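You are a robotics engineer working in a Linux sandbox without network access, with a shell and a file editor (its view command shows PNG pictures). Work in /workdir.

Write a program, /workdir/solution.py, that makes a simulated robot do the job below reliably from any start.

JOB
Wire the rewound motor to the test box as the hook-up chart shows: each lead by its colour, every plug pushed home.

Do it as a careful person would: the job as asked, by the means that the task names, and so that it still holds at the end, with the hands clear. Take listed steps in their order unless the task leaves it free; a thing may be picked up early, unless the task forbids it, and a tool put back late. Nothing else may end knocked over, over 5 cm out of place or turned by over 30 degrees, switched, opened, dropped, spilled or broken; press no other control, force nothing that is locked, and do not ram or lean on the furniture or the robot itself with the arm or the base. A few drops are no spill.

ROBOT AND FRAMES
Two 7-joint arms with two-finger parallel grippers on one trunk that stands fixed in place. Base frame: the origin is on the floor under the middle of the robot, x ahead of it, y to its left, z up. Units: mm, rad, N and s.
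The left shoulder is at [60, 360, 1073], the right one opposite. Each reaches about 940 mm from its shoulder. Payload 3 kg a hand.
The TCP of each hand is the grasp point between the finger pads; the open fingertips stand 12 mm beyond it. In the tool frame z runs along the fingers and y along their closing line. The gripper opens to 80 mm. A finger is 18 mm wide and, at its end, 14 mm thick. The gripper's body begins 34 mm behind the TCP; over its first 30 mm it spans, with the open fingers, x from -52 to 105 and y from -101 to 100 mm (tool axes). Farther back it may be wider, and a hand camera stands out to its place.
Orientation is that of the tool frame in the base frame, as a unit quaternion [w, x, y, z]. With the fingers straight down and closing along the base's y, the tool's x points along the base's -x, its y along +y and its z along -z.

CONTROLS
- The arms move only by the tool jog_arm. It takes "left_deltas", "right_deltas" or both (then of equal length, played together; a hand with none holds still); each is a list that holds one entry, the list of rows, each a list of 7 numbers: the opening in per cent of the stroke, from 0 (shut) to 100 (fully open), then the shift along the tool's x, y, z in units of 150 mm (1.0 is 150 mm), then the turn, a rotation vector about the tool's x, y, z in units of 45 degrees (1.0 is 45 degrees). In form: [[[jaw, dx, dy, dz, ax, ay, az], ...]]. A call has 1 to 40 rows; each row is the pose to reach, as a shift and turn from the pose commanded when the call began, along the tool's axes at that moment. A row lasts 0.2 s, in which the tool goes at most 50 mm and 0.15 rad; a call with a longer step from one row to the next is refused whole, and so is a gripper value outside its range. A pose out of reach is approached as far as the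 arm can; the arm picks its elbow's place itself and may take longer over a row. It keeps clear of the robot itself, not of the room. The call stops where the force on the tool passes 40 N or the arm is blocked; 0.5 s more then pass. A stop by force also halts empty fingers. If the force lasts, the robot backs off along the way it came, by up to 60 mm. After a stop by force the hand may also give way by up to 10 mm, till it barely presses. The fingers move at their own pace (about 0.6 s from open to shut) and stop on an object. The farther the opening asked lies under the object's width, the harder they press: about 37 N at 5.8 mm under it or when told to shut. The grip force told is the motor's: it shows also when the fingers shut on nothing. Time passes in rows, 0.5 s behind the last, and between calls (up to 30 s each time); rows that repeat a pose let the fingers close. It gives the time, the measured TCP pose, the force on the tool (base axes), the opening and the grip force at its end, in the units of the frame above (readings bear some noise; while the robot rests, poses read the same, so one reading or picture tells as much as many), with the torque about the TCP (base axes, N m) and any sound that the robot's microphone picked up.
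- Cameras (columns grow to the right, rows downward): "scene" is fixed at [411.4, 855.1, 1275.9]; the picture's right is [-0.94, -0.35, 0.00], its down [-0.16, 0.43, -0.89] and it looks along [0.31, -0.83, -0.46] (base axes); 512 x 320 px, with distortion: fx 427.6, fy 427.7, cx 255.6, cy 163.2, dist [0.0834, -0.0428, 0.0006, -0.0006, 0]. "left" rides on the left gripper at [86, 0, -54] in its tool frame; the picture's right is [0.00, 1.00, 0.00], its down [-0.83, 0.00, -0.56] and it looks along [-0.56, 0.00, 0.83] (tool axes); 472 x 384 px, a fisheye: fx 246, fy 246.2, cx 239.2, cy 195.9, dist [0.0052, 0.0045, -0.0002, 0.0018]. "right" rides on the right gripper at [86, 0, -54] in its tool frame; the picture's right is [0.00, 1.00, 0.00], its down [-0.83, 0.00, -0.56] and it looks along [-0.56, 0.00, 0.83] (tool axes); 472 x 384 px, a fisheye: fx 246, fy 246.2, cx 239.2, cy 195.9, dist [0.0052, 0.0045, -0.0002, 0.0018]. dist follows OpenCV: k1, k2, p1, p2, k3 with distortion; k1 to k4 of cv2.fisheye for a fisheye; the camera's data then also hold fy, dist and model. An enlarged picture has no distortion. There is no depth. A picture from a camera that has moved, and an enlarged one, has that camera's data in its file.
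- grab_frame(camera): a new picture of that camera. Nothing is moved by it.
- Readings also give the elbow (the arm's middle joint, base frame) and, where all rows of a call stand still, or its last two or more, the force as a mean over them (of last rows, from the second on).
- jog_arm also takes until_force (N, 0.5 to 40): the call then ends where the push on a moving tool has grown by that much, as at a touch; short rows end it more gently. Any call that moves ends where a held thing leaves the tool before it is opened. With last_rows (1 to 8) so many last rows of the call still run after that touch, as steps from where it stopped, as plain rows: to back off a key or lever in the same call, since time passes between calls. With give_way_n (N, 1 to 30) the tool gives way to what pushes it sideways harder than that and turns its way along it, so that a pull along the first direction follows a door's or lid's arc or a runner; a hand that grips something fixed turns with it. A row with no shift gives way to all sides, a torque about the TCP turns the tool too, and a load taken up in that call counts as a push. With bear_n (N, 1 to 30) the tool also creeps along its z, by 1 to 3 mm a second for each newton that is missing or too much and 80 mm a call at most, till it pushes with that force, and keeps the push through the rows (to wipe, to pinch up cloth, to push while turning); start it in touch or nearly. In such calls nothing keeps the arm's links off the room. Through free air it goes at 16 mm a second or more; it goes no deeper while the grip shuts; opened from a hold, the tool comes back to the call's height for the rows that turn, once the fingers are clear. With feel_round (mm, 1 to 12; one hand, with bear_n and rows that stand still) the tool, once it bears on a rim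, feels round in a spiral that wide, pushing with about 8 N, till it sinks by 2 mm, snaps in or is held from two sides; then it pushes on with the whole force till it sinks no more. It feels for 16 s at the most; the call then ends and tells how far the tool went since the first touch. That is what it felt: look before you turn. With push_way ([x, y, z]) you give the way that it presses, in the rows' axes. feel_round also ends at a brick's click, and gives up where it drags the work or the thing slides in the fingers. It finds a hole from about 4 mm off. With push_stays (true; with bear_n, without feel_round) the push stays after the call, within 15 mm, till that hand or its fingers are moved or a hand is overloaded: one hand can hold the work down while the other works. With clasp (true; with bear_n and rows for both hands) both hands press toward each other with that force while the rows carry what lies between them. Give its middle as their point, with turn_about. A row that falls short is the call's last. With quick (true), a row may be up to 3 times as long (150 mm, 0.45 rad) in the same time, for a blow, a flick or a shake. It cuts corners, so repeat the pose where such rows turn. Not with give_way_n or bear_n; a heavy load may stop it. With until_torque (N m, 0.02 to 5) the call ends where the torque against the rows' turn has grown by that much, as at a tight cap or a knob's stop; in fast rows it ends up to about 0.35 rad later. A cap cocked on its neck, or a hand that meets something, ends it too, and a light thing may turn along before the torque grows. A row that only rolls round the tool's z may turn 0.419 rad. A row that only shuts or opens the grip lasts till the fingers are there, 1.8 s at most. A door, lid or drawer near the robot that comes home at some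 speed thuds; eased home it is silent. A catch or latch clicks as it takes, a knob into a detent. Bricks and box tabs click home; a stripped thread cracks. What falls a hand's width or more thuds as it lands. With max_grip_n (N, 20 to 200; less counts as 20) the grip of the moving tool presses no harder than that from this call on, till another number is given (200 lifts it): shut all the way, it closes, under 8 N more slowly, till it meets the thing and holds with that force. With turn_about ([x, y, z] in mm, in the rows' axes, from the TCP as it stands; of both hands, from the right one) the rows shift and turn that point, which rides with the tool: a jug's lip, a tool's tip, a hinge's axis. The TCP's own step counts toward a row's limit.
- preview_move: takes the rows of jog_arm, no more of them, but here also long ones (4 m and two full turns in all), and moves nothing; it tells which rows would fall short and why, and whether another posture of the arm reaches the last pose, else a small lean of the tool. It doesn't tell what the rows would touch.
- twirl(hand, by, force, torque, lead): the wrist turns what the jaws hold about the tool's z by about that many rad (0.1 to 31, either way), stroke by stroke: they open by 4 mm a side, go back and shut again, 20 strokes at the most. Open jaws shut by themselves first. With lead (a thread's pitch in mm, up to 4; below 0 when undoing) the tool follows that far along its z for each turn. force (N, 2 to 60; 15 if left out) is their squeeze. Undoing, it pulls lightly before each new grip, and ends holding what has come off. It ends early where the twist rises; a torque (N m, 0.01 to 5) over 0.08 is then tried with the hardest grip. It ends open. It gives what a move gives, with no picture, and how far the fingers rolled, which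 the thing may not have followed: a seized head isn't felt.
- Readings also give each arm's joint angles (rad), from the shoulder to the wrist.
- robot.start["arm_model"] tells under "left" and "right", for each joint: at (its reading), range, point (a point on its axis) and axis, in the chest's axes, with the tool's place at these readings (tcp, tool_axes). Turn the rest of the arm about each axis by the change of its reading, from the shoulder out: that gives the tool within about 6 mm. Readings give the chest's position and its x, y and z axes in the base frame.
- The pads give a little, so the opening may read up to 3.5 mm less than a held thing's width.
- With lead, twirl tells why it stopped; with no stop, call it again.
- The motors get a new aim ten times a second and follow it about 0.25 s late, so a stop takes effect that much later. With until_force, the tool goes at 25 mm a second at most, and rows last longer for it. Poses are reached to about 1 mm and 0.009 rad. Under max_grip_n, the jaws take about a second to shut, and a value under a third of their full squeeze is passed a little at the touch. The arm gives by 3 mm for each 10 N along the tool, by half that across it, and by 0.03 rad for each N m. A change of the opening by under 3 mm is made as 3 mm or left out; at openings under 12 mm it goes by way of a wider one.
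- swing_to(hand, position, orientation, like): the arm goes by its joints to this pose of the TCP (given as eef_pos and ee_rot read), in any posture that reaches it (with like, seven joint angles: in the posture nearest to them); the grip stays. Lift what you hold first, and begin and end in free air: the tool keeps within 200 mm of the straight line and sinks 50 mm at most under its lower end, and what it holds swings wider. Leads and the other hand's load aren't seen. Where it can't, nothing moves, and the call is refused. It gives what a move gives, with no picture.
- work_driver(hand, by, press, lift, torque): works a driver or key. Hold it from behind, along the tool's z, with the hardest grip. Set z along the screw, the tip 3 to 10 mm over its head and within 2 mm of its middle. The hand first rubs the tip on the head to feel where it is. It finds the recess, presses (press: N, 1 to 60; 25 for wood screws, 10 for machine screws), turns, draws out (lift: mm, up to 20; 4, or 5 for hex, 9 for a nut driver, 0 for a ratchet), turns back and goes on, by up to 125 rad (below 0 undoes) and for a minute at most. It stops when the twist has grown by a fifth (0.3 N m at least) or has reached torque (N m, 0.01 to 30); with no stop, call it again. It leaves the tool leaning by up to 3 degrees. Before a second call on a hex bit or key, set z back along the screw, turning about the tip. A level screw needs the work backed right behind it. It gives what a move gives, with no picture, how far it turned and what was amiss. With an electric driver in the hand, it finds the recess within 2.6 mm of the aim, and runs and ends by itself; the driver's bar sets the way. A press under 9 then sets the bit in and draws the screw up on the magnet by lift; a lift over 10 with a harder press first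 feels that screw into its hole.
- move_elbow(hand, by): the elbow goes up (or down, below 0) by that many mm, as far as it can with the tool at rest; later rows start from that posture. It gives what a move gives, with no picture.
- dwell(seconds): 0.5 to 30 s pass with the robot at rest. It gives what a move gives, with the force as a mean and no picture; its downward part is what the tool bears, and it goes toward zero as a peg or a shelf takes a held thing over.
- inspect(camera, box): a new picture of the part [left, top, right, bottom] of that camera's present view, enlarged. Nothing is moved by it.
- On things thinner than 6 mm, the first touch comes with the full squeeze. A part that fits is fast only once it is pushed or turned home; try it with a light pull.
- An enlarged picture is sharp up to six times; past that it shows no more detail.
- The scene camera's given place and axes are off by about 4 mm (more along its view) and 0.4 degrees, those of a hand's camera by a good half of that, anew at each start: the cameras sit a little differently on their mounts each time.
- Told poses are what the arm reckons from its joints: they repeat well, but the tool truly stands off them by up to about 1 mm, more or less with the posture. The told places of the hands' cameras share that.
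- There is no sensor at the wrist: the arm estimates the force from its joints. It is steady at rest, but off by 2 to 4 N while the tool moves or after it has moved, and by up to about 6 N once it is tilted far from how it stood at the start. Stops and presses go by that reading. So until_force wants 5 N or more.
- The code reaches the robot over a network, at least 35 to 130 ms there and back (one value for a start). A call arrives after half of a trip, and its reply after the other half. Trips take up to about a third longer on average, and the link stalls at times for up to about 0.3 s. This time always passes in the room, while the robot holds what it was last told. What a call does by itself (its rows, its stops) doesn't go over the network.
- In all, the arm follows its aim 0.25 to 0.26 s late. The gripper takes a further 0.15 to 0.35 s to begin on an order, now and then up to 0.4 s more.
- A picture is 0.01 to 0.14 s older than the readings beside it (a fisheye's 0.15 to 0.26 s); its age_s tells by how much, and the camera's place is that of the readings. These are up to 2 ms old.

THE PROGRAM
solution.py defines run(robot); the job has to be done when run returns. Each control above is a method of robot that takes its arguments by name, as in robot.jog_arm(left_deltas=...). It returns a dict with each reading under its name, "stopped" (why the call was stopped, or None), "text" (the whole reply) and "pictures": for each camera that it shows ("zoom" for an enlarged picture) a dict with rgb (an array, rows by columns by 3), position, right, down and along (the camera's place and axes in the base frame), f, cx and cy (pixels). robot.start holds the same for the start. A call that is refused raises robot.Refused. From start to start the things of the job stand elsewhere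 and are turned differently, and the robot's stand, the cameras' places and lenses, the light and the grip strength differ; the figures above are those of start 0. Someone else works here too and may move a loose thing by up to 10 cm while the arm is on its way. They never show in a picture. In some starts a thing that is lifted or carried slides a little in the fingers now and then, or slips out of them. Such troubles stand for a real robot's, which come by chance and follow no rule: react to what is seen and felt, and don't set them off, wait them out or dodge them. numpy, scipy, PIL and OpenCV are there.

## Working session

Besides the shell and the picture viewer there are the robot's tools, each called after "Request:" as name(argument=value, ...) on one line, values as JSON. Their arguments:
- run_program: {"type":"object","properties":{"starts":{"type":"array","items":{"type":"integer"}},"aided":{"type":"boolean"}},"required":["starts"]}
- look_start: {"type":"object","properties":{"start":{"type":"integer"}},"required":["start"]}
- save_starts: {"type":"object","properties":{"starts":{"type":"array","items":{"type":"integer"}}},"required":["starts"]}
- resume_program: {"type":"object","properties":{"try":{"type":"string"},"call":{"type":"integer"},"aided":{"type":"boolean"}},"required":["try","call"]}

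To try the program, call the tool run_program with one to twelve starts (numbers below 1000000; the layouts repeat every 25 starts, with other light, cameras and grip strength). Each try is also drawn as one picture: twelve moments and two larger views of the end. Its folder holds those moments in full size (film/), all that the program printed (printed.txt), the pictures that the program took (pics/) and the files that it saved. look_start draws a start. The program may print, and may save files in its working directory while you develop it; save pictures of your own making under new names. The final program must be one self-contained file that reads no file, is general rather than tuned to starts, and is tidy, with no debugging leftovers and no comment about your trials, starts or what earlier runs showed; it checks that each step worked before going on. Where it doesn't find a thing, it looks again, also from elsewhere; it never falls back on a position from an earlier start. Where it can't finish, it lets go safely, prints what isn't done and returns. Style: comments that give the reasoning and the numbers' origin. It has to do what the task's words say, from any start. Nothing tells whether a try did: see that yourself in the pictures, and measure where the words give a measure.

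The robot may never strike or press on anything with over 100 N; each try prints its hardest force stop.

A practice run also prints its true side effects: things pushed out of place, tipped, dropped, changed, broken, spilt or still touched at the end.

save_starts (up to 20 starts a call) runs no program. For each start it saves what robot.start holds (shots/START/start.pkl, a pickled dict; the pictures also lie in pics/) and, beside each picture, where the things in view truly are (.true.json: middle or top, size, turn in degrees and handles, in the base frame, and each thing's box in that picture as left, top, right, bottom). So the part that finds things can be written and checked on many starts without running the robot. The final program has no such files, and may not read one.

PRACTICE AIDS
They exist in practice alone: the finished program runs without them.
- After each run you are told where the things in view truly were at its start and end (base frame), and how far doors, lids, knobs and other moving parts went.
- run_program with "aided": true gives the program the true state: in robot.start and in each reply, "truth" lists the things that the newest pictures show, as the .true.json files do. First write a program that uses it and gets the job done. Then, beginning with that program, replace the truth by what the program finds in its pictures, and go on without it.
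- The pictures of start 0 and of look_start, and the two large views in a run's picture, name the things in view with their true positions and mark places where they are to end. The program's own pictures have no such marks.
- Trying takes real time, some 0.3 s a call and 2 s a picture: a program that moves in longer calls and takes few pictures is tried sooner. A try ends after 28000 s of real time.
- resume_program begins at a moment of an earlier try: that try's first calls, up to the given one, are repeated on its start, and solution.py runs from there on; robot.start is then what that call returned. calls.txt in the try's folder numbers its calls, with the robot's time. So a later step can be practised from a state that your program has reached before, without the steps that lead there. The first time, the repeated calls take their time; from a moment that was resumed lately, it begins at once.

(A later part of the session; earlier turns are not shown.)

```bash
cd /workdir/dev && cat src/a_geo.py src/b_arm.py
```

```text
import cv2
import numpy as np
from scipy import ndimage
from scipy.spatial.transform import Rotation
import pickle, time  #DBG
np.set_printoptions(precision=2, suppress=True, linewidth=200)  #DBG

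X, Y, Z = np.eye(3)


# ---------------------------------------------------------------- geometry

def norm(v):
    return np.linalg.norm(v, axis=-1)


def unit(v):
    v = np.asarray(v, float)
    return v / (norm(v)[..., None] + 1e-12)


def level(v):
    """The horizontal part of a vector."""
    return np.asarray(v, float) * (1, 1, 0)


def heading(degrees):
    a = np.radians(degrees)
    return np.stack([np.cos(a), np.sin(a), np.zeros_like(a)], -1)


def turn(axis, degrees):
    return Rotation.from_rotvec(unit(axis) * np.radians(degrees)).as_matrix()


def rotvec(R):
    return Rotation.from_matrix(R).as_rotvec()


def frame(z, x):
    """The tool frame whose fingers point along z, with the camera on the side of x."""
    z = unit(z)
    x = unit(x - z * (x @ z))
    return np.column_stack([x, np.cross(z, x), z])


def ramp(value, zero, one):
    return np.clip((value - zero) / (one - zero), 0, 1)


# ---------------------------------------------------------------- the hand's shape (tool frame)

CAMERA = np.array([86.0, 0, -54])
CAMERA_AXES = np.array([[0, 1, 0], [-0.83, 0, -0.56], [-0.56, 0, 0.83]])     # right, down, along
FINGERTIP = 12.5


def block(x, y, z):
    """Points on the surface of a box, 11 mm apart at most, so that no plug slips between them."""
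    lines = [np.linspace(a, b, int(np.ceil(abs(b - a) / 11)) + 1) for a, b in (x, y, z)]
    points = np.stack(np.meshgrid(*lines, indexing="ij"), -1)
    shell = np.ones(points.shape[:3], bool)
    shell[1:-1, 1:-1, 1:-1] = False
    return points[shell]


FINGER = block((-9, 9), (0, 14), (-34, FINGERTIP))
FINGER[:, 1] *= 1 + 0.8 * ramp(FINGER[:, 2], 0, -25)        # 14 mm thick at its end, 25 at its root
RIGID_PARTS = [block((-21, 21), (-101, 101), (-56, -34)),                       # palm
               block((-30, 30), (-101, 101), (-105, -67)),                      # body
               block((-42, 42), (-42, 42), (-160, -116)),                       # wrist
               block((-52, -28), (-18, 18), (-80, -44)),                        # the camera's counterweight
               block((30, 75), (-5, 5), (-88, -78)),                            # its bracket
               CAMERA + block((-14, 14), (-10, 12), (-23, 0)) @ CAMERA_AXES]    # the camera


def hand_parts(opening):
    """The two fingers, then the rest of the hand."""
    finger = FINGER + (0, opening / 2, 0)
    return [finger, finger * (1, -1, 1), *RIGID_PARTS]


# ---------------------------------------------------------------- pictures

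# In the plane of log red/green and log blue/green, where grey lies at the origin:
WOOD = (0.25, -0.29)
# Direction in degrees, and the strength of a pixel that is half lead and half background.
HUES = {"red": (-6, 0.45), "yellow": (-83, 0.64), "green": (-143, 0.28), "blue": (129, 0.24)}


class View:
    """A picture of a hand camera (fisheye) or an enlarged part of it (pinhole)."""

    def __init__(self, pic, p, R, width):
        self.p, self.R, self.width = p, R, width        # how its hand stood
        self.pic = pic  #DBG
        self.rgb = np.ascontiguousarray(pic["rgb"])
        self.eye = np.array(pic["position"], float)
        # The axes are told with few digits; the nearest true rotation is better than they are.
        u, _, vt = np.linalg.svd(np.array([pic["right"], pic["down"], pic["along"]], float))
        self.axes = u @ vt
        self.focal = np.array([pic["f"], pic.get("fy", pic["f"])])
        self.centre = np.array([pic["cx"], pic["cy"]])
        self.fisheye = pic["dist"] if pic.get("model") == "fisheye" else None
        self.tones, self.maps, self.bench = None, {}, None

    def project(self, points):
        c = (np.asarray(points, float) - self.eye) @ self.axes.T
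        if self.fisheye is None:
            scale = 1 / np.maximum(c[..., 2], 1e-3)
        else:
            r = norm(c[..., :2]) + 1e-9
            t = np.arctan2(r, c[..., 2])
            scale = t * np.polyval([*self.fisheye[::-1], 1], t * t) / r
        return c[..., :2] * scale[..., None] * self.focal + self.centre

    def ray(self, pixel):
        a = (np.asarray(pixel, float) - self.centre) / self.focal
        if self.fisheye is None:
            return unit(np.concatenate([a, np.ones_like(a[..., :1])], -1)) @ self.axes
        t = r = norm(a)[..., None] + 1e-9
        for _ in range(5):
            t = r / np.polyval([*self.fisheye[::-1], 1], t * t)
        return np.concatenate([np.sin(t) * a / r, np.cos(t)], -1) @ self.axes

    def on_plane(self, pixel, z):
        d = self.ray(pixel)
        return self.eye + d * (z - self.eye[2]) / np.minimum(d[..., 2:], -1e-3)

    def sample(self, image, points):
        """Values of an image of this view at points in space; 0 outside it."""
        return sample(image, self.project(points))

    def colours(self):
        """Log brightness and chroma (log red/green, log blue/green), freed of exposure and colour cast."""
        if self.tones is None:
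            c = np.log(cv2.GaussianBlur(self.rgb.astype(np.float32), (0, 0), 0.7) + 8)
            light, chroma = c.mean(-1), c[..., [0, 2]] - c[..., [1]]
            # The bench's wood fills most of a picture that looks down, and serves as the reference;
            # the beige floor, which shows in front of the bench, is left out.
            pixels = np.stack(np.meshgrid(*(np.arange(0, n, 4) for n in light.shape[::-1])), -1)
            on_bench = self.on_plane(pixels, self.bench.table)[..., 0] > self.bench.origin[0] - 130
            some, wood = chroma[::4, ::4][on_bench], np.array(WOOD)
            for reach in (0.25, 0.15, 0.1):
                near = some[norm(some - wood) < reach]
                wood = np.median(near, 0) if len(near) else wood
            # Brightness is taken against the wood close by, since the arm casts shadows.
            weight = (norm(chroma - wood) < 0.1).astype(np.float32) + 1e-4
            around = cv2.blur(light * weight, (91, 91)) / cv2.blur(weight, (91, 91))
            self.tones = np.dstack([light - around, chroma - wood + WOOD]).astype(np.float32)
        return self.tones

    def likeness(self, colour):
        """For each pixel, from 0 to 1, how well it fits a lead of this colour."""
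        if colour not in self.maps:
            light, a, b = np.moveaxis(self.colours(), -1, 0)
            if colour in HUES:
                (cos, sin, _), half = heading(HUES[colour][0]), HUES[colour][1]
                fit = ramp(a * cos + b * sin - np.abs(b * cos - a * sin), half - 0.12, half + 0.12)
            else:
                shade = ramp(light, 0.15, -0.1) if colour == "black" else ramp(light, 0.12, 0.36)
                # Along the edge of a blue thing, blue and brown mix to grey.
                fit = ramp(np.hypot(a, b), 0.29, 0.17) * shade * (1 - cv2.dilate(self.likeness("blue"), np.ones((7, 7))))
                fit = fit * self.outside(self.bench.solids, 7)       # the boxes and the motor are grey too
            own = [self.p + part @ self.R.T for part in hand_parts(self.width)[:3]]
            self.maps[colour] = (fit * self.outside(own, 9)).astype(np.float32)
        return self.maps[colour]

    def softened(self, colour, distance):
        """The likeness blurred by about 1 mm at that distance, so that a fit has one top and no plateau."""
        key = colour, max(round(0.9 * self.focal[0] / distance), 1)
        if key not in self.maps:
            # Close up, the gloss on a plug is a stripe of another colour, up to 4 mm wide; it is filled in.
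            whole = cv2.morphologyEx(self.likeness(colour), cv2.MORPH_CLOSE, np.ones((5 * key[1] - 4,) * 2))
            self.maps[key] = cv2.GaussianBlur(whole, (0, 0), key[1] - 0.3)
        return self.maps[key]

    def outside(self, solids, margin):
        """1 outside the outlines of convex solids, each given as points."""
        mask = np.ones(self.rgb.shape[:2], np.uint8)
        for points in solids:
            points = points[unit(points - self.eye) @ self.axes[2] > 0.2]
            if len(points) > 2:
                cv2.fillConvexPoly(mask, cv2.convexHull(self.project(points).astype(np.int32)), 0)
        return cv2.erode(mask, np.ones((margin, margin)))


def sample(image, pixels):
    flat = pixels.reshape(-1, 2).astype(np.float32)
    # cv2.remap takes maps of under 32768 columns, so the list is folded.
    folded = np.resize(flat, (len(flat) // 4096 + 1, min(len(flat), 4096), 2))
    out = cv2.remap(image, folded, None, cv2.INTER_LINEAR)
    return out.reshape(-1, *image.shape[2:])[:len(flat)].reshape(pixels.shape[:-1] + image.shape[2:])


def grid(x0, x1, y0, y1, z, step):
    """Points of a horizontal plane, indexed [x, y]."""
    gx, gy = np.meshgrid(np.arange(x0, x1, step), np.arange(y0, y1, step), indexing="ij")
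    return np.stack([gx, gy, np.full(gx.shape, float(z))], -1)


def log(*a):  #DBG
    print(*[round(x, 2) if isinstance(x, (float, np.floating)) else x for x in a], flush=True)  #DBG


# ---------------------------------------------------------------- the arms

LOOP_HEIGHT = 170.0     # above the table: the cable of a lead that is plugged in stands no higher


class Trouble(Exception):
    """A step did not work; the job looks afresh and goes on from what it sees."""


class Kinematics:
    """Forward and inverse kinematics of one arm, from the model that the robot gives."""

    def __init__(self, start, side):
        model, chest = start["arm_model"][side], np.array(start["chest position"])
        self.zero, self.limits = np.array(model["at"]), np.array(model["range"])
        self.points, self.axes = np.array(model["point"]) + chest, unit(model["axis"])
        self.tcp, self.R = np.array(model["tcp"]) + chest, np.array(model["tool_axes"]).T
        self.shoulder = self.points[1]
        self.cross = [np.cross(np.eye(3), a) for a in self.axes]

    def forward(self, q):
        """TCP, tool frame, and each joint's point and axis, for a list of postures."""
        R, t = np.tile(np.eye(3), (len(q), 1, 1)), np.zeros((len(q), 3))
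        points, axes = [], []
        for i, K in enumerate(self.cross):
            points.append(R @ self.points[i] + t)
            axes.append(R @ self.axes[i])
            a = (q[:, i] - self.zero[i])[:, None, None]
            R = R @ (np.eye(3) + np.sin(a) * K + (1 - np.cos(a)) * (K @ K))
            t = points[-1] - R @ self.points[i]
        return R @ self.tcp + t, R @ self.R, np.stack(points, 1), np.stack(axes, 1)

    def inverse(self, p, R, seeds, rounds=50):
        """Damped least squares from each seed; gives the postures and which of them get there."""
        q = np.array(seeds, float)
        for _ in range(rounds):
            at, Rt, points, axes = self.forward(q)
            miss = np.hstack([(p - at) / 300, rotvec(R @ Rt.transpose(0, 2, 1))])
            Jt = np.concatenate([np.cross(axes, at[:, None] - points) / 300, axes], 2)
            step = (Jt @ np.linalg.solve(Jt.transpose(0, 2, 1) @ Jt + 2e-3 * np.eye(6), miss[..., None]))[..., 0]
            step *= np.minimum(1, 0.4 / (np.abs(step).max(1, keepdims=True) + 1e-9))
            q = np.clip(q + step, self.limits[:, 0] + 0.06, self.limits[:, 1] - 0.06)
        return q, norm(miss) < 1e-3


class Hand:
    """One arm with its gripper and camera."""

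    def __init__(self, robot, side):
        self.robot, self.side = robot, side
        self.sign = 1 if side == "left" else -1
        self.kin = Kinematics(robot.start, side)
        self.heard = ""
        self.read(robot.start)
        self.last_grip = self.q         # a posture that is known to work, for the way back
        # Rows count from the commanded pose. The measured one scatters round it by 0.5 mm,
        # too much for a pin's hole, so the commanded pose is kept here.
        self.aim, self.aim_R, self.jaw = self.p, self.R, min(self.width, 80.0)
        self.bench = None

    def read(self, reply):
        w, x, y, z = reply[self.side + "_ee_rot"]
        self.p, self.R = np.array(reply[self.side + "_eef_pos"]), Rotation.from_quat([x, y, z, w]).as_matrix()
        self.q = np.array(reply[self.side + "_joint angles"])
        self.force = np.array(reply[self.side + "_force"])
        self.width = reply[self.side + "_grip_width"]
        self.stopped = reply["stopped"]
        self.listen(reply)
        self.time = reply["time_s"]  #DBG
        if self.stopped:  #DBG
            log("   stopped", self.side, self.p, self.stopped, self.force)  #DBG

    def listen(self, reply):
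        """A plug snaps as it goes home and pops as it comes out."""
        self.heard += "".join(line for line in reply["text"].splitlines() if line.startswith("heard"))
        for line in reply["text"].split("\n"):  #DBG
            if line.startswith("heard"): log("   ", line)  #DBG

    def rows(self, poses, jaw=None, pressing=False, **options):
        """One jog_arm call through poses (TCP, frame) given in the base frame."""
        if jaw is not None:
            self.jaw = jaw
        rows = [[self.jaw / 0.8, *(self.aim_R.T @ (p - self.aim) / 150), *(rotvec(self.aim_R.T @ R) / (np.pi / 4))]
                for p, R in poses]
        self.read(self.robot.jog_arm(**{self.side + "_deltas": [np.array(rows).tolist()]}, **options))
        self.aim, self.aim_R = poses[-1]
        astray = norm(self.p - self.aim) > 1.5 or norm(rotvec(self.R.T @ self.aim_R)) > 0.015
        if self.stopped or (astray and not pressing):
            self.aim, self.aim_R = self.p, self.R

    def line(self, p=None, R=None, step=30.0, hold=0, **options):
        """A straight move in rows of `step` mm and 0.12 rad at most; tells if it ran to its end."""
        p = self.aim if p is None else np.asarray(p, float)
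        R = self.aim_R if R is None else R
        p0, R0, w = self.aim, self.aim_R, rotvec(self.aim_R.T @ R)
        n = int(max(1, np.ceil(norm(p - p0) / step), np.ceil(norm(w) / 0.12)))
        poses = [(p0 + (p - p0) * s, R0 @ Rotation.from_rotvec(w * s).as_matrix()) for s in np.arange(1, n + 1) / n]
        poses += poses[-1:] * hold
        for i in range(0, len(poses), 40):
            self.rows(poses[i:i + 40], **options)
            if self.stopped:
                return False
        return True

    def grip(self, jaw):
        """Opens or shuts the fingers to `jaw` mm; the call lasts till they are there."""
        self.line(jaw=jaw, hold=2, pressing=True)
        self.last_grip = self.q

    def swing(self, p, R, q):
        """A move by the joints, to the posture nearest to q; tells if the robot found a way."""
        x, y, z, w = Rotation.from_matrix(R).as_quat().tolist()
        try:
            self.read(self.robot.swing_to(hand=self.side, position=p.tolist(), orientation=[w, x, y, z], like=q.tolist()))
        except self.robot.Refused as refusal:  #DBG
            log("   swing refused", refusal, p, q, self.q)  #DBG
            return False  #DBG
        except self.robot.Refused:
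            return False
        self.aim, self.aim_R = self.p, self.R
        if self.stopped:
            raise Trouble(f"the {self.side} arm was stopped on its way")
        return True

    def posture(self, p, R, spare=10, roll=np.inf):
        """Easy joint angles for a pose, with `spare` mm of reach left and the last joint under `roll`; or None."""
        out = p - self.kin.shoulder
        if norm(out) > 945:
            return None
        # Both arms count their first joint inward. The elbow may swing aside, the wrist may be flipped.
        inward = -self.sign * np.arctan2(out[1], out[0])
        seeds = [(inward + swivel, 0.7, -swivel, 1.5, flip, 0.8, last) for last in (-3, -1.4, 0, 1.6)
                 for flip, swivel in ((0, 0), (0.7, 0.8), (-0.7, -0.8), (-1.1, 0.3), (-2.1, 0.4), (2.1, -0.4))]
        q, ok = self.kin.inverse(p + spare * unit(out), R, [self.q, self.last_grip, *seeds])
        q, ok = self.kin.inverse(p, R, q[ok], 12) if ok.any() else (q, ok)
        if not ok.any():
            return None
        q = q[ok]
        joints = self.kin.forward(q)[2]
        links = np.stack([joints[:, 3], (joints[:, 3] + joints[:, 5]) / 2, joints[:, 5], joints[:, 6]], 1)
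        free = (self.bench.clearance(links).min(1) > 55) & (links[..., 2].min(1) > self.bench.table + 55) & (q[:, 6] < roll)
        cost = 0.25 * norm(q - self.q) + self.strain(q)
        return q[free][cost[free].argmin()] if free.any() else None

    def strain(self, q):
        """How awkward postures are: the elbow swung aside, the wrist twisted, a joint near its stop."""
        room = np.minimum(q - self.kin.limits[:, 0], self.kin.limits[:, 1] - q).min(-1)
        return np.abs(q[..., 2]) + 0.8 * np.abs(q[..., 4]) + 2 * ramp(room, 0.25, 0)

    def rise(self, height):
        """Lifts the TCP to a height; gently while a cable may lie over the hand, or a held lead may catch on one."""
        for escape in (-X, self.sign * Y, -X):
            gentle = min(height, self.bench.table + (LOOP_HEIGHT if self.jaw else 380)) - self.aim[2]
            if gentle < 3 or self.line(self.aim + gentle * Z, step=5, until_force=12):
                if height < self.aim[2] + 3 or self.line(level(self.aim) + height * Z):
                    return
            if "left the tool" in self.stopped:
                raise Trouble("the plug has slipped out of the fingers")
            self.line(self.aim + 40 * escape - 8 * Z, step=5, until_force=12)
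        raise Trouble(f"the {self.side} hand is caught")

    def travel(self, p, R, over, roll=np.inf):
        """Goes up till the hand is `over` mm above the table, across, and down to the pose."""
        def lifted(point, R):
            drop = (np.vstack(hand_parts(self.jaw)) @ R[2]).min()
            return level(point) + Z * max(point[2], self.bench.table + over - drop)

        self.rise(lifted(self.aim, self.aim_R)[2])
        for end in np.linspace(lifted(p, R), p, 4):
            goal = self.posture(end, R, 0, roll)
            if goal is not None:
                break
        else:
            raise Trouble("no posture reaches the place")
        # Left to itself the arm runs into its joints' stops in a large turn, and one long swing
        # strays too far. So the joints' way is cut into pieces, each put back on the straight line;
        # nearer to the robot where the fingers point at it, or the wrist would meet the chart.
        start, first = self.p, self.q
        n = int(np.ceil(np.abs(goal - first).max() / 0.9))
        for s in np.arange(1, n) / n:
            q = first[None] + s * (goal - first)
            between = self.kin.forward(q)[1][0]
            at = lifted(start + s * (end - start), between) + 200 * min(between[0, 2], 0) * X
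            q = self.kin.inverse(at, between, q)[0]
            at, between = self.kin.forward(q)[:2]
            self.swing(at[0], between[0], q[0])
        if not self.swing(end, R, goal) and np.abs(goal - self.q).max() < 1.2:
            self.line(end, R)
        there = norm(self.p - end) < 8 and norm(rotvec(self.R.T @ R)) < 0.15
        if there and norm(end - p) > 1:
            self.line(p, R)
        if not there or self.stopped or norm(self.p - p) > 8:
            raise Trouble(f"the {self.side} hand did not get there")

    def look(self, box=None):
        """A picture from the hand's camera, or an enlarged one of the part `box` of it."""
        if box is None:
            reply = self.robot.grab_frame(camera=self.side)
        else:
            reply = self.robot.inspect(camera=self.side, box=[int(v) for v in box])
        self.listen(reply)
        view = View(reply["pictures"][self.side if box is None else "zoom"], self.p, self.R, self.width)
        view.bench = self.bench
        Hand.count = getattr(Hand, "count", 0) + 1  #DBG
        log("   picture", Hand.count, self.side, "t", self.time)  #DBG
        pickle.dump(dict(pic=view.pic, p=self.p, R=self.R, width=self.width, side=self.side, bench=self.bench and (self.bench.origin, self.bench.R, self.bench.plugged)), open(f"v{Hand.count:03d}.pkl", "wb"))  #DBG
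        return view

    def zoom(self, points, margin):
        """An enlarged picture of points in the room."""
        return self.look(box_round((np.reshape(points, (-1, 3)) - self.p) @ self.R, margin))


def box_round(points, margin):
    """The smallest square of a hand's picture that holds the points (tool frame), plus `margin` pixels."""
    c = (points - CAMERA) @ CAMERA_AXES.T
    uv = unit(c[:, :2]) * np.arctan2(norm(c[:, :2]), c[:, 2])[:, None] * 246 + (239, 196)
    half = np.clip(np.ptp(uv, axis=0).max() / 2 + margin, 39, 150)      # sharp up to six times
    middle = np.clip((uv.max(0) + uv.min(0)) / 2, half, np.array([472, 384]) - half)
    return *(middle - half), *(middle + half)
```

```bash
cd /workdir/dev && cat src/c_bench.py src/d_plugs.py src/e_fine.py src/f_grips.py src/z_run.py; cat e9.py; cat lg2.sh; cat build.py
```

```text
# ---------------------------------------------------------------- the bench

PITCH, ROW_GAP = 40.0, 115.0        # between sockets, and between the two rows of six
SOCKET_RADIUS = 7.0                 # the dark collar round each hole
BOX_HEIGHT = 40.0
TEST, MOTOR = 0, 1                  # the near row and the far row
# Sockets in the bench's own axes, [row, column]; columns count from the robot's left.
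SOCKETS = np.array([[[ROW_GAP * row, PITCH * (2.5 - column), 0] for column in range(6)] for row in (TEST, MOTOR)])


def brightness(rgb):
    """Log brightness: its differences do not depend on the exposure."""
    return np.log(rgb.astype(np.float32).mean(-1) + 8)


def find_sockets(view, z):
    """Finds the grid of twelve dark discs near height z. Gives its origin, its yaw and how well it fits."""
    plane = grid(450, 950, -400, 300, z, 1.0)
    image = view.sample(brightness(view.rgb), plane)
    r = norm(np.mgrid[-12:13, -12:13].T)
    disc = np.clip(r - SOCKET_RADIUS + 0.5, 0, 1).astype(np.float32)
    match = np.pad(cv2.matchTemplate(image, disc, cv2.TM_CCOEFF_NORMED), 12)
    slack = cv2.dilate(match, np.ones((3, 3)))
    best = (-1,)
    for yaw in range(-12, 13, 2):
        for scale in np.arange(0.86, 1.15, 0.02):       # the grid looks larger if it is higher than z
            offsets = np.rint(scale * SOCKETS.reshape(-1, 3) @ turn(Z, yaw).T)[:, :2].astype(int)
            total = sum(np.roll(slack, -o, (0, 1)) for o in offsets) / 12
            if total.max() > best[0]:
                best = total.max(), offsets + np.unravel_index(total.argmax(), total.shape)
    seen, fits = [], []
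    for i, j in np.clip(best[1], 4, np.array(match.shape) - 5):
        patch = match[i - 4:i + 5, j - 4:j + 5]
        peak = np.maximum(patch - 0.8 * patch.max(), 1e-6)
        seen.append(plane[i, j] + [*(np.array(ndimage.center_of_mass(peak)) - 4), 0])
        fits.append(patch.max())
    # As complex numbers, seen = origin + factor * model; the factor holds both yaw and scale.
    model, seen = (np.reshape(a, (-1, 3)) @ (1, 1j, 0) for a in (SOCKETS, seen))
    factor, origin = np.linalg.lstsq(np.column_stack([model, np.ones(12)]), seen, rcond=None)[0]
    log("grid", best[0], min(fits), abs(factor), np.abs(origin + factor * model - seen).max())  #DBG
    origin = view.eye + (np.array([origin.real, origin.imag, z]) - view.eye) / abs(factor)
    return origin, np.degrees(np.angle(factor)), min(fits)


def emptiness(view, socket):
    """Near 1 if a socket's collar is seen whole, 0.5 at most if a plug hides its far side."""
    away = np.degrees(np.arctan2(*(socket - view.eye)[1::-1]))
    arcs = heading(away + np.add.outer([0, 180], np.linspace(-40, 40, 9)))
    centres = socket + grid(-7, 7.1, -7, 7.1, 0, 1.0).reshape(-1, 1, 1, 3)
    light = brightness(view.rgb.max(-1, keepdims=True))         # so that no coloured plug passes for dark
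    outer, inner = (view.sample(light, centres + (SOCKET_RADIUS + way) * arcs) for way in (1.7, -1.7))
    return np.clip((outer - inner) / 0.8, -1, 1).mean(2).min(1).max()


def box_distance(points, low, high):
    d = np.maximum(np.subtract(low, points), np.subtract(points, high))
    return norm(np.maximum(d, 0)) + np.minimum(d.max(-1), 0)


class Bench:
    """Where the fixed things are, and which sockets hold a plug."""

    # Corners in the bench's axes (origin: the middle of the test row, on the box's top).
    BOXES = [((ROW_GAP * row - 38, -128, -40), (ROW_GAP * row + 30, 128, 0)) for row in (TEST, MOTOR)]
    TABS = [((ROW_GAP * row - 21, -152, -40), (ROW_GAP * row + 13, 152, -33)) for row in (TEST, MOTOR)]
    # The motor is bolted down behind its terminal box, its thin wires run in between.
    MOTOR_PARTS = [((210, -260, -40), (310, -140, -20)), ((208, -240, -40), (312, -155, 80)),
                   ((250, -300, -40), (270, -155, 35)), ((140, -170, -40), (270, -10, 0))]

    def __init__(self, origin, yaw):
        self.origin, self.R = origin, turn(Z, yaw)
        self.table = origin[2] - BOX_HEIGHT
        self.plugged, self.leads = np.zeros((2, 6), bool), {}
        self.map = grid(*(origin[0] + np.array([-260, 460])), *(origin[1] + np.array([-700, 700])), self.table, 4.0)
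        self.chart = np.full(self.map.shape[:2], 999, np.float32)       # distance to the chart's foot
        self.solids = [origin + block(*zip(low, high)) @ self.R.T for low, high in self.BOXES + self.MOTOR_PARTS[:3]]

    def socket(self, row, column):
        return self.origin + self.R @ SOCKETS[row, column]

    def local(self, points):
        return (points - self.origin) @ self.R

    def cell(self, image, points):
        """Values of an image laid out like self.map, under points."""
        ij = np.clip((points[..., :2] - self.map[0, 0, :2]) / 4.0, 0, np.array(image.shape) - 1)
        return sample(image, ij[..., ::-1])

    def floor(self, points):
        """Height of the table or the box under points."""
        flat = level(self.local(points)) - 10 * Z
        on_box = np.min([box_distance(flat, *box) for box in self.BOXES], 0) < 0
        return self.table + BOX_HEIGHT * on_box

    def to_seated(self, points, skip=None):
        """Distance from points to the nearest plug that sits in a socket; it stands 40 mm high."""
        b, d = self.local(points), 999.0
        for row, column in np.argwhere(self.plugged):
            if (row, column) != skip:
                off = b - SOCKETS[row, column]
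                d = np.minimum(d, np.hypot(norm(off[..., :2]), np.maximum(off[..., 2] - 40, 0)) - 6)
        return d

    def clearance(self, points, skip=None):
        """Distance from points to the nearest fixed thing above the table, or to a seated plug."""
        d = np.min([box_distance(self.local(points), *box) for box in self.BOXES + self.TABS + self.MOTOR_PARTS], 0)
        # The chart leans back by more than one in five.
        chart = self.cell(self.chart, points - 0.2 * (points[..., 2:] - self.table) * X)
        return np.minimum(np.minimum(d, chart), self.to_seated(points, skip))

    def note_leads(self, views):
        """Brings the map of where each lead lies up to date, as far as the pictures reach."""
        points = self.map + 4 * Z
        shown = np.min([view.sample(np.ones(view.rgb.shape[:2], np.float32), points) for view in views], 0) > 0.99
        for colour in (*HUES, "black", "white"):
            there = np.min([view.sample(cv2.dilate(view.likeness(colour), np.ones((3, 3))), points) for view in views], 0) > 0.6
            self.leads[colour] = np.where(shown, there, self.leads.get(colour, False))

    def free_room(self, points, colour):
        """Distance from points on the table to the leads of other colours."""
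        taken = np.any([there for other, there in self.leads.items() if other != colour], 0)
        return self.cell(4 * ndimage.distance_transform_edt(~taken).astype(np.float32), points)

    def find_chart(self, views):
        """Marks the large white thing behind the boxes, and all that lies behind it, as taken."""
        taken = np.zeros(self.chart.shape, np.uint8)
        for view in views:
            white = (self.local(self.map)[..., 0] > ROW_GAP + 30) & (view.sample(view.likeness("white"), self.map) > 0.5)
            # Closing fills the print in, opening takes the white lead out.
            white = ndimage.binary_opening(ndimage.binary_closing(white, np.ones((3, 3))), np.ones((6, 6)))
            labels, count = ndimage.label(white)
            for label in range(1, count + 1):
                if (labels == label).sum() > 300:
                    taken[labels == label] = 1
        if taken.any():
            cv2.fillConvexPoly(taken, cv2.convexHull(cv2.findNonZero(taken)), 1)
            self.chart = 4 * ndimage.distance_transform_edt(np.maximum.accumulate(taken, 0) == 0).astype(np.float32) - 6


# ---------------------------------------------------------------- finding loose plugs

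# A plug, measured from the tip of its pin: pin to 16 mm (4 thick), body to 46 mm (12 thick),
# tail to 56 mm (7 to 5.5 thick). A 4 mm cable, 300 mm long, follows.
PIN, BODY_END, TAIL_END = 16.0, 46.0, 56.0
BODY_MIDDLE, BODY_RADIUS = 31.0, 6.0


def probes(*groups):
    """Rows of (along, across, weight); the weight of a group is shared among its points."""
    return np.array([(s, w, weight / len(along) / len(across))
                     for weight, along, across in groups for s in along for w in across])


# The lead's colour is looked for where the weight is positive, and must be absent elsewhere.
PLUG_PROBES = probes((0.7, (18, 22, 26, 31, 36, 40, 44), (-4.3, 0, 4.3)), (0.15, (48, 51, 54), (-1.5, 1.5)),
                     (0.15, (59, 63, 67), (0,)), (-0.5, (18, 24, 31, 38, 44), (-8, 8)), (-0.2, (49, 53), (-5.3, 5.3)),
                     (-0.25, (7, 10, 13), (-4.3, 4.3)), (-0.15, (-4, -8, -12), (0,)))
CABLE_PROBES = probes((1.0, np.linspace(19, 43, 7), (-0.7, 0.7)), (-1.0, (19, 25, 31, 37, 43), (-6, 6)))


class Plug:
    """A loose plug; or, with the cable's probes, a stretch of cable to be taken like one."""

    def __init__(self, colour, middle, axis, score=1.0, probes=PLUG_PROBES):
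        self.colour, self.middle, self.axis = colour, middle, axis      # axis: toward the tip
        self.score, self.probes = score, probes

    def at(self, s):
        """The point of the axis s mm behind the tip."""
        return self.middle + self.axis * (BODY_MIDDLE - s)

    def __repr__(self):  #DBG
        return f"<{self.colour} {self.middle.round(1)} yaw {np.degrees(np.arctan2(self.axis[1], self.axis[0])):.0f} dip {np.degrees(np.arcsin(-self.axis[2])):.0f} s {self.score:.2f}>"  #DBG


def plug_score(view, colour, middles, axes, probes=PLUG_PROBES):
    """How well plugs at these poses fit a picture; 1 at best."""
    across = np.cross(axes, unit(middles - view.eye))
    s, w, weight = probes.T
    # Seen aslant, the round body's outline reaches beyond its ends.
    slant = np.sqrt(np.maximum(1 / np.maximum(norm(across), 0.4) ** 2 - 1, 0))
    beyond = np.sqrt(np.maximum(BODY_RADIUS ** 2 - w ** 2, 0)) * (np.abs(w) > 4) * np.clip((s - BODY_MIDDLE) / 15, -1, 1)
    along = BODY_MIDDLE - s - slant[:, None] * beyond
    points = middles[:, None] + axes[:, None] * along[..., None] + unit(across)[:, None] * w[:, None]
    return view.sample(view.softened(colour, norm(middles[0] - view.eye)), points) @ weight


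def climb(score, start, spread, rounds=14, count=120):
    """Seeks the highest score near `start`, by random tries whose scatter shrinks round the best."""
    rng = np.random.default_rng(0)
    best, spread = np.array(start, float), np.array(spread, float)
    cover = np.diag(spread ** 2)
    for _ in range(rounds):
        tries = rng.multivariate_normal(best, cover, count, method="cholesky")
        tries[0] = best
        top = tries[np.argsort(-score(tries))[:count // 8]]
        cover = 0.4 * cover + 0.6 * (top - best).T @ (top - best) / len(top)
        best = top[:len(top) // 2].mean(0)
    return best, float(score(best[None])[0])


def pointing(yaw, dip):
    return heading(yaw) * np.cos(np.radians(dip))[..., None] - Z * np.sin(np.radians(dip))[..., None]


def fit_plug(bench, views, colour, middle, axis, spread=3.0):
    """The pose of a loose plug near a guess, from pictures taken at different places."""
    def score(t):
        middles, axes = t[:, :3], pointing(t[:, 3], t[:, 4])
        fit = np.mean([plug_score(view, colour, middles, axes) for view in views], 0)
        # It can't sink into what it lies on, and it most likely lies flat on it.
        lift = middles[:, 2] - bench.floor(middles) - BODY_RADIUS
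        sunk = np.maximum(np.maximum(15 * axes[:, 2], -BODY_MIDDLE * axes[:, 2] - 4) - lift - 3, 0)
        dip = np.abs(t[:, 4])
        return fit - 0.02 * sunk - 0.04 * np.tanh(np.abs(lift) / 8) - 0.05 * np.tanh(dip / 10) - 0.001 * dip

    guess = (*middle, np.degrees(np.arctan2(axis[1], axis[0])), np.degrees(np.arcsin(-axis[2])))
    t, best = climb(score, guess, (spread, spread, spread, 6, 6))
    rest = bench.floor(t[:3]) + BODY_RADIUS
    if abs(t[2] - rest) < 8 and abs(t[4]) < 18:         # within the pictures' doubt of lying flat
        way = t[:3] - np.mean([view.eye for view in views], 0)
        t = np.array([*(t[:3] + way * (rest - t[2]) / way[2]), t[3], 0])
    return Plug(colour, t[:3], pointing(t[3], t[4]), best)


def find_plugs(bench, views, colour):
    """All loose plugs of a colour that both pictures show, the clearest first."""
    up, yaw, dip, shift = (a.ravel() for a in np.meshgrid(
        np.arange(0, 70, 8.0), np.arange(0, 360, 12.0), (0.0, 25.0, 50.0), (-6.0, 0.0, 6.0)))
    axes, guesses = pointing(yaw, dip), []
    for view in views:
        # Plug bodies are the spots where the colour fills a disc too wide for a cable.
        plane = grid(*(bench.origin[0] + np.array([-220, 400])), view.eye[1] - 380, view.eye[1] + 380, bench.table + 6, 2.0)
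        seen = view.sample(view.likeness(colour), plane)
        spot = cv2.GaussianBlur(seen, (0, 0), 2) - cv2.GaussianBlur(seen, (0, 0), 7)
        peaks = np.argwhere((spot == cv2.dilate(spot, np.ones((7, 7)))) & (spot > 0.25))
        for i, j in sorted(peaks.tolist(), key=lambda ij: -spot[ij[0], ij[1]])[:30]:
            # The spot gives a ray; the height on it and the plug's direction are tried out.
            way = view.eye - plane[i, j]
            middles = plane[i, j] + way * (up / way[2])[:, None] + axes * shift[:, None]
            fit = np.mean([plug_score(v, colour, middles, axes) for v in views], 0) - 0.001 * dip
            fit -= (bench.to_seated(middles) < 14) | (bench.clearance(middles) < -3)
            for k in {fit.argmax(), (fit - dip - up).argmax()}:         # the best of all, and the best on the table
                guesses.append((fit[k], middles[k], axes[k]))
    tried, plugs = [], []
    for fit, middle, axis in sorted(guesses, key=lambda g: -g[0]):
        if fit > 0.3 and len(tried) < 8 and all(norm(middle - p.middle) + 20 * norm(axis - p.axis) > 11 for p in tried):
            tried.append(fit_plug(bench, views, colour, middle, axis))
    for plug in sorted(tried, key=lambda p: -p.score):
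        # The seated plugs and the motor's own wires have these colours too.
        loose = bench.to_seated(plug.middle) > 10 and bench.clearance(plug.middle) > -3
        if plug.score > 0.66 and loose and all(norm(plug.middle - p.middle) > 13 for p in plugs):
            plugs.append(plug)
    return plugs


def find_cable(bench, views, colour):
    """Straight stretches of a colour's cable that lie flat on the table or on a box, the clearest first."""
    points = grid(*(bench.origin[0] + np.array([-150, 330])), views[0].eye[1] - 330, views[0].eye[1] + 330, 0, 2.0).reshape(-1, 3)
    points[:, 2] = bench.floor(points) + 2
    points = points[np.min([view.sample(view.likeness(colour), points) for view in views], 0) > 0.5]
    points = points[bench.clearance(points) > 1]
    stretches = []
    if len(points):
        middles, axes = np.repeat(points, 18, 0), np.tile(heading(np.arange(0, 180, 10.0)), (len(points), 1))
        fit = np.min([plug_score(view, colour, middles, axes, CABLE_PROBES) for view in views], 0)
        for k in np.argsort(-fit)[:np.sum(fit > 0.4)]:
            if len(stretches) < 12 and all(norm(middles[k] - other.middle) > 30 for other in stretches):
                stretches.append(Plug(colour, middles[k], axes[k], fit[k], CABLE_PROBES))
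    return stretches


def refit_plug(view, plug):
    """The plug's sideways place and its heading anew, from one close picture.

    Its place lengthwise is kept: that way the picture looks aslant, which doubles the error of the camera's mount.
    """
    yaw, dip = np.degrees(np.arctan2(plug.axis[1], plug.axis[0])), np.degrees(np.arcsin(-plug.axis[2]))

    def score(t):
        fit = plug_score(view, plug.colour, plug.middle + level(t), pointing(yaw + t[:, 2], np.full(len(t), dip)), plug.probes)
        return fit - 0.003 * norm(level(t))     # a cable fits as well anywhere along it

    tries = np.stack(np.meshgrid(np.arange(-15, 16, 3.0), np.arange(-15, 16, 3.0), np.arange(-20, 21, 10.0)), -1).reshape(-1, 3)
    t, best = climb(score, tries[score(tries).argmax()], (2, 2, 5))
    across = heading(yaw + t[2] + 90)
    return Plug(plug.colour, plug.middle + across * (level(t) @ across), pointing(yaw + t[2], dip), best, plug.probes)


# ---------------------------------------------------------------- measuring close up

def slopes(view, blur):
    """How sharply the colour changes along the picture's rows and along its columns."""
    c = cv2.GaussianBlur(np.sqrt(view.rgb.astype(np.float32)), (0, 0), blur)
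    # The root keeps one glaring edge from outvoting many faint ones.
    return [np.sqrt(blur * norm(cv2.Sobel(c, -1, dx, 1 - dx)) + 0.3) for dx in (1, 0)]


def outline(eye_along, eye_off):
    """Points (along, across, toward the eye) on a plug's sides and on its ends, as seen from an eye."""
    sides = [(s, side * r, r * r / eye_off) for side in (-1, 1) for s, r in
             [(s, 1.9) for s in np.arange(3, 15.0)] + [(s, 5.95) for s in np.arange(18, 45, 2.0)]
             + [(s, np.interp(s, (BODY_END, TAIL_END), (3.5, 2.75))) for s in np.arange(47, 56, 2.0)]]
    ends = []
    # Each end is chamfered: of its two rims, the one that looks farthest out makes the outline.
    for way, rims, across in ((-1, ((0, 0.9), (1.2, 1.6), (2.2, 1.9)), np.linspace(-0.7, 0.7, 5)),
                              (-1, ((PIN, 5.0), (PIN + 1, 6.0)), np.outer((-1, 1), np.linspace(2.7, 4.7, 6)).ravel()),
                              (1, ((BODY_END, 5.0), (BODY_END - 1, 6.0)), np.outer((-1, 1), np.linspace(3.9, 4.8, 5)).ravel()),
                              (1, ((TAIL_END, 2.75),), (-2.5, -2.3, 2.3, 2.5))):
        for w in across:
            choices = [(s, w, m * np.sqrt(r * r - w * w)) for s, r in rims for m in (-1, 1)]
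            ends.append(max(choices, key=lambda c: way * (c[0] - eye_along) / (eye_off - c[2])))
    return np.array(sides), np.array(ends)


def measure_held(views, tip, axis, doubt):
    """Fits the outline of the plug in the fingers. Tip and axis are in the tool frame, as guess and as result.

    The plug stands still in the pictures while its background changes, so their median keeps only its edges.
    `doubt` is for the shift along the plug, across the view and toward the eye (mm), and for two tilts (degrees).
    """
    view = views[-1]
    eye = (view.eye - view.p) @ view.R
    toward = unit((eye - tip) - axis * ((eye - tip) @ axis))
    across = np.cross(axis, toward)
    parts = outline((tip - eye) @ axis, (eye - tip) @ toward)
    spread = np.array([*doubt, 0.015])      # the last is for the width, which varies as the faceted body is rolled

    def pose(t):
        middle = tip - 36 * axis + t[:, :1] * axis + t[:, 1:2] * across + t[:, 2:3] * toward
        return middle, unit(axis + np.radians(t[:, 3:4]) * toward + np.radians(t[:, 4:5]) * across)

    def edges(t, images):
        middle, a = pose(t)
        w = unit(np.cross(a, toward))
        total = 0
        for part, image in zip(parts, images):
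            radial = part[:, 1:2] * w[:, None] + part[:, 2:3] * np.cross(w, a)[:, None]
            points = middle[:, None] + (36 - part[:, :1]) * a[:, None] + radial * (1 + t[:, None, 5:])
            total = total + view.sample(image, view.p + points @ view.R.T).mean(1)
        return total - np.log1p((t / spread) ** 2) @ (0.05, 0.05, 0.05, 0.2, 0.05, 0.1)

    pixel = norm(eye - tip) / view.focal[0]
    coarse, fine = (np.median([slopes(v, blur) for v in views], 0) for blur in (0.45 / pixel, 1.5))
    shifts = np.stack(np.meshgrid(*(np.linspace(-2.5, 2.5, n) for n in (21, 11, 7, 7)), 0, 0), -1).reshape(-1, 6) * spread
    starts = []
    for t in shifts[np.argsort(-edges(shifts, coarse))[:300]]:
        if len(starts) < 6 and all(norm((t - other) / spread) > 1.5 for other in starts):
            starts.append(t)
    found = [climb(lambda t: edges(t, coarse), t, spread * 0.4, 8)[0] for t in starts]
    t, fit = max((climb(lambda t: edges(t, fine), t, spread * 0.2, 24) for t in found), key=lambda f: f[1])
    middle, a = pose(t[None])
    log("   held", t, "q", fit - float(fine[0].mean() + fine[1].mean()), "tip", middle[0] + 36 * a[0])  #DBG
    return middle[0] + 36 * a[0], a[0]


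def measure_socket(view, guess):
    """The middle of the dark collar near `guess`, and how clear its edge is."""
    rim = heading(np.arange(0, 360, 6.0))

    def contrast(centres, image, gap):
        at = view.project(centres[:, None] + SOCKET_RADIUS * rim)
        along = np.roll(at, 1, 1) - np.roll(at, -1, 1)
        out = unit(along[..., ::-1] * (1, -1))
        out *= np.sign(np.sum(out * (at - at.mean(1, keepdims=True)), -1, keepdims=True))
        return np.tanh((sample(image, at + gap * out) - sample(image, at - gap * out)) / 40).mean(1)

    coarse, fine = (cv2.GaussianBlur(view.rgb.astype(np.float32).mean(-1), (0, 0), blur) for blur in (4.0, 1.5))
    steps = np.arange(-11, 11.1, 1.0)
    centres = guess + np.stack(np.meshgrid(steps, steps, steps[3:-3]), -1).reshape(-1, 3)
    centre = climb(lambda c: contrast(c, coarse, 4.0), centres[contrast(centres, coarse, 6.0).argmax()], (1, 1, 1), 10)[0]
    return climb(lambda c: contrast(c, fine, 1.0), centre, (0.3, 0.3, 0.3), 20)


# ---------------------------------------------------------------- ways to hold a plug

DOWN = frame(-Z, -X)


class Grip:
    """A way to hold a plug: `angle` from the fingers' direction to the plug's, toward the camera."""

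    def __init__(self, angle, reach, roll=np.inf, skew=0, play=14):
        self.angle, self.axis = angle, turn(Y, angle) @ Z
        self.reach = reach      # from the pin's tip to the TCP
        self.roll = roll        # the arm's last joint stays under this
        self.skew = skew        # a plug that lies askew between the fingers turns straight as they shut
        self.opening = (12 + 18 * abs(np.sin(np.radians(skew)))) / np.cos(np.radians(skew)) + play
        self.cost = abs(skew) / 25 + (14 - play) / 10

    def variants(self, most):
        return [Grip(self.angle, self.reach, self.roll, skew, play) for skew in range(-most, most + 1, 15) for play in (14, 9)]

    def pose(self, plug, floor):
        """Where the hand takes the plug: as deep between the pads as the floor under the fingertips allows."""
        axes = frame(turn(Z, self.skew) @ plug.axis, Z)
        R, up = axes @ frame(self.axis, -Z).T, axes[:, 0]
        p = plug.at(self.reach) + 3 * up
        sunk = floor + 1.0 - hand_points(p, R, self.opening)[:2 * len(FINGER), 2].min()
        return p + up * max(sunk, 0) / up[2], R

    def __repr__(self):  #DBG
        return f"<grip {self.angle} skew {self.skew} open {self.opening:.0f}>"  #DBG


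# From the upper end of the last joint's range, the way to the test box would wind the cable round the hand.
LEANING, SQUARE = Grip(44, 41.0), Grip(-90, 38.5, roll=0.3)
STEEP_ANGLE = 33
ANY_GRIPS = [Grip(sign * angle, 33.0) for angle in (90, 65, 115, 45, 135) for sign in (-1, 1)]


def upright(axis, lean):
    """The tool frame in which a plug along `axis` (tool frame) points down, the hand leaning toward `lean`."""
    return frame(-Z, -lean) @ frame(axis, Z).T


def hand_points(p, R, opening):
    return p + np.vstack(hand_parts(opening)) @ R.T


def fits(bench, p, R, opening, margin, skip=None):
    """Whether the hand has room there; only its fingers may come down to the table."""
    points, n = hand_points(p, R, opening), 2 * len(FINGER)
    room = bench.clearance(points, skip)
    return room[n:].min() > margin and room[:n].min() > 0 and points[n:, 2].min() > bench.table + 4


def on_body(hand):
    """Whether the fingers are shut on a plug's body: 12 mm, less what the pads give."""
    return 9.5 < hand.width < 12.4


def run(robot):
    job = Job(robot)
    for _ in range(3):      # each round takes up what the one before has left undone
        try:
            if job.bench is None:
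                job.survey()
            job.wire()
            if job.check():
                break
        except job.failures as trouble:
            print(f"The work was held up: {trouble}.")
    if job.bench is None:
        print("Not done: no lead is plugged in, since the boxes were not found.")
        return
    job.clear_hands()
    job.report()
    log('DONE', job.bench.plugged.sum(), job.bench.plugged.astype(int).tolist(), job.left.time, job.right.time)  #DBG


def run(robot):
    h = Hand(robot, "right"); h.jaw = 0
    o = pickle.load(open('/workdir/runs/032_start36/v026.pkl', 'rb'))['bench'] if False else None
    h.bench = Bench(np.array([697.292163468017, -104.9241433635726, 759.0]), -0.05298569363305743); h.bench.plugged[1, 2] = True
    pl = Plugging(h, MOTOR, 3, unit(level(-h.R[:, 2])), np.array([20.56, 0, 36.68]), unit(np.array([0.69, 0, 0.72])))
    pl.run()
    h.look((150, 60, 330, 240))
#!/bin/bash
# events only: lg2.sh run_dir_prefix [from] [to]
f=$(ls -d /workdir/runs/$1*/ | head -1)printed.txt
python3 - $f <<'P' | cut -c1-${W:-150} | sed -n "${2:-1},${3:-400}p"
import sys,re
n=0; out=[]; miss=0; press=0; socks=[]; lastpress=''
for l in open(sys.argv[1]):
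    l=re.sub(r' +',' ',l.strip()).replace('[ ','[').replace(' ]',']'); l=re.sub(r' dip -?0 ',' ',l)
    w=l.split(' ')[0]
    if w=='picture': n=int(l.split()[1]); continue
    if w in('prior','survey','grid','touch','held','close','trailed','gripped','steepen') or l.startswith('heard: snap'): continue
    if w=='stopped':
        if 'changed by as much' in l: continue
        l=re.sub(r'stopped in row.*hand\): ','',l)
    if w=='socket': socks.append(l.split()[-1]); continue
    if w=='hole': hole=l; continue
    if w=='miss': miss+=1; continue
    if w=='poke': continue
    if w=='press': press+=1; lastpress=l.split()[1]; continue
    if w=='DATA':
        l=f"IN {l.split()[1]} clear {','.join(socks)} misses {miss} press {lastpress} err {l[l.index('touch')+6:]} reach {hole.split()[-1]}"; miss=press=0; socks=[]
    if w=='search': l=re.sub(r'^search (\w+) \[.*?\] ',r's ',l); l=re.sub(r'<\w+ ','<',l); l=re.sub(r'\.\d*( |\])(?=[-\d ]|$)',r'\1',l)
    if w in('pick','rest','ready','move'): l=re.sub(r'(\d)\.\d*( |\])',r'\1\2',l)
    if w=='With' and (miss or socks): l+=f' (misses {miss}, clear {socks})'; miss=0; socks=[]
    if w=='=====': print(); print(f'[{n}]',l[6:],end=' | ')
    elif w in('With','check','DONE','stopped','heard:','swing','lay','Traceback'): print(f'\n    [{n}] !',l,end=' ')
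    elif w in('IN',): print(f'\n    [{n}]',l,end='')
    else: print(l,end=' | ')
print()
P
import sys, glob, re
final = '--final' in sys.argv
parts = [a for a in sys.argv[1:] if not a.startswith('--')]
files = sorted(glob.glob('/workdir/dev/src/[a-y]_*.py')) + ['/workdir/dev/' + (parts[0] if parts else 'src/z_run.py')]
text = ''.join(open(f).read() for f in files)
open('/workdir/dev/lib.py', 'w').write(text)
if final:
    text = ''.join(l for l in text.splitlines(True) if not l.rstrip().endswith('#DBG'))
    text = re.sub(r'\n{4,}', '\n\n\n', text)
open('/workdir/solution.py', 'w').write(text)
compile(text, 'solution.py', 'exec')
print(len(text.splitlines()), 'lines')
```

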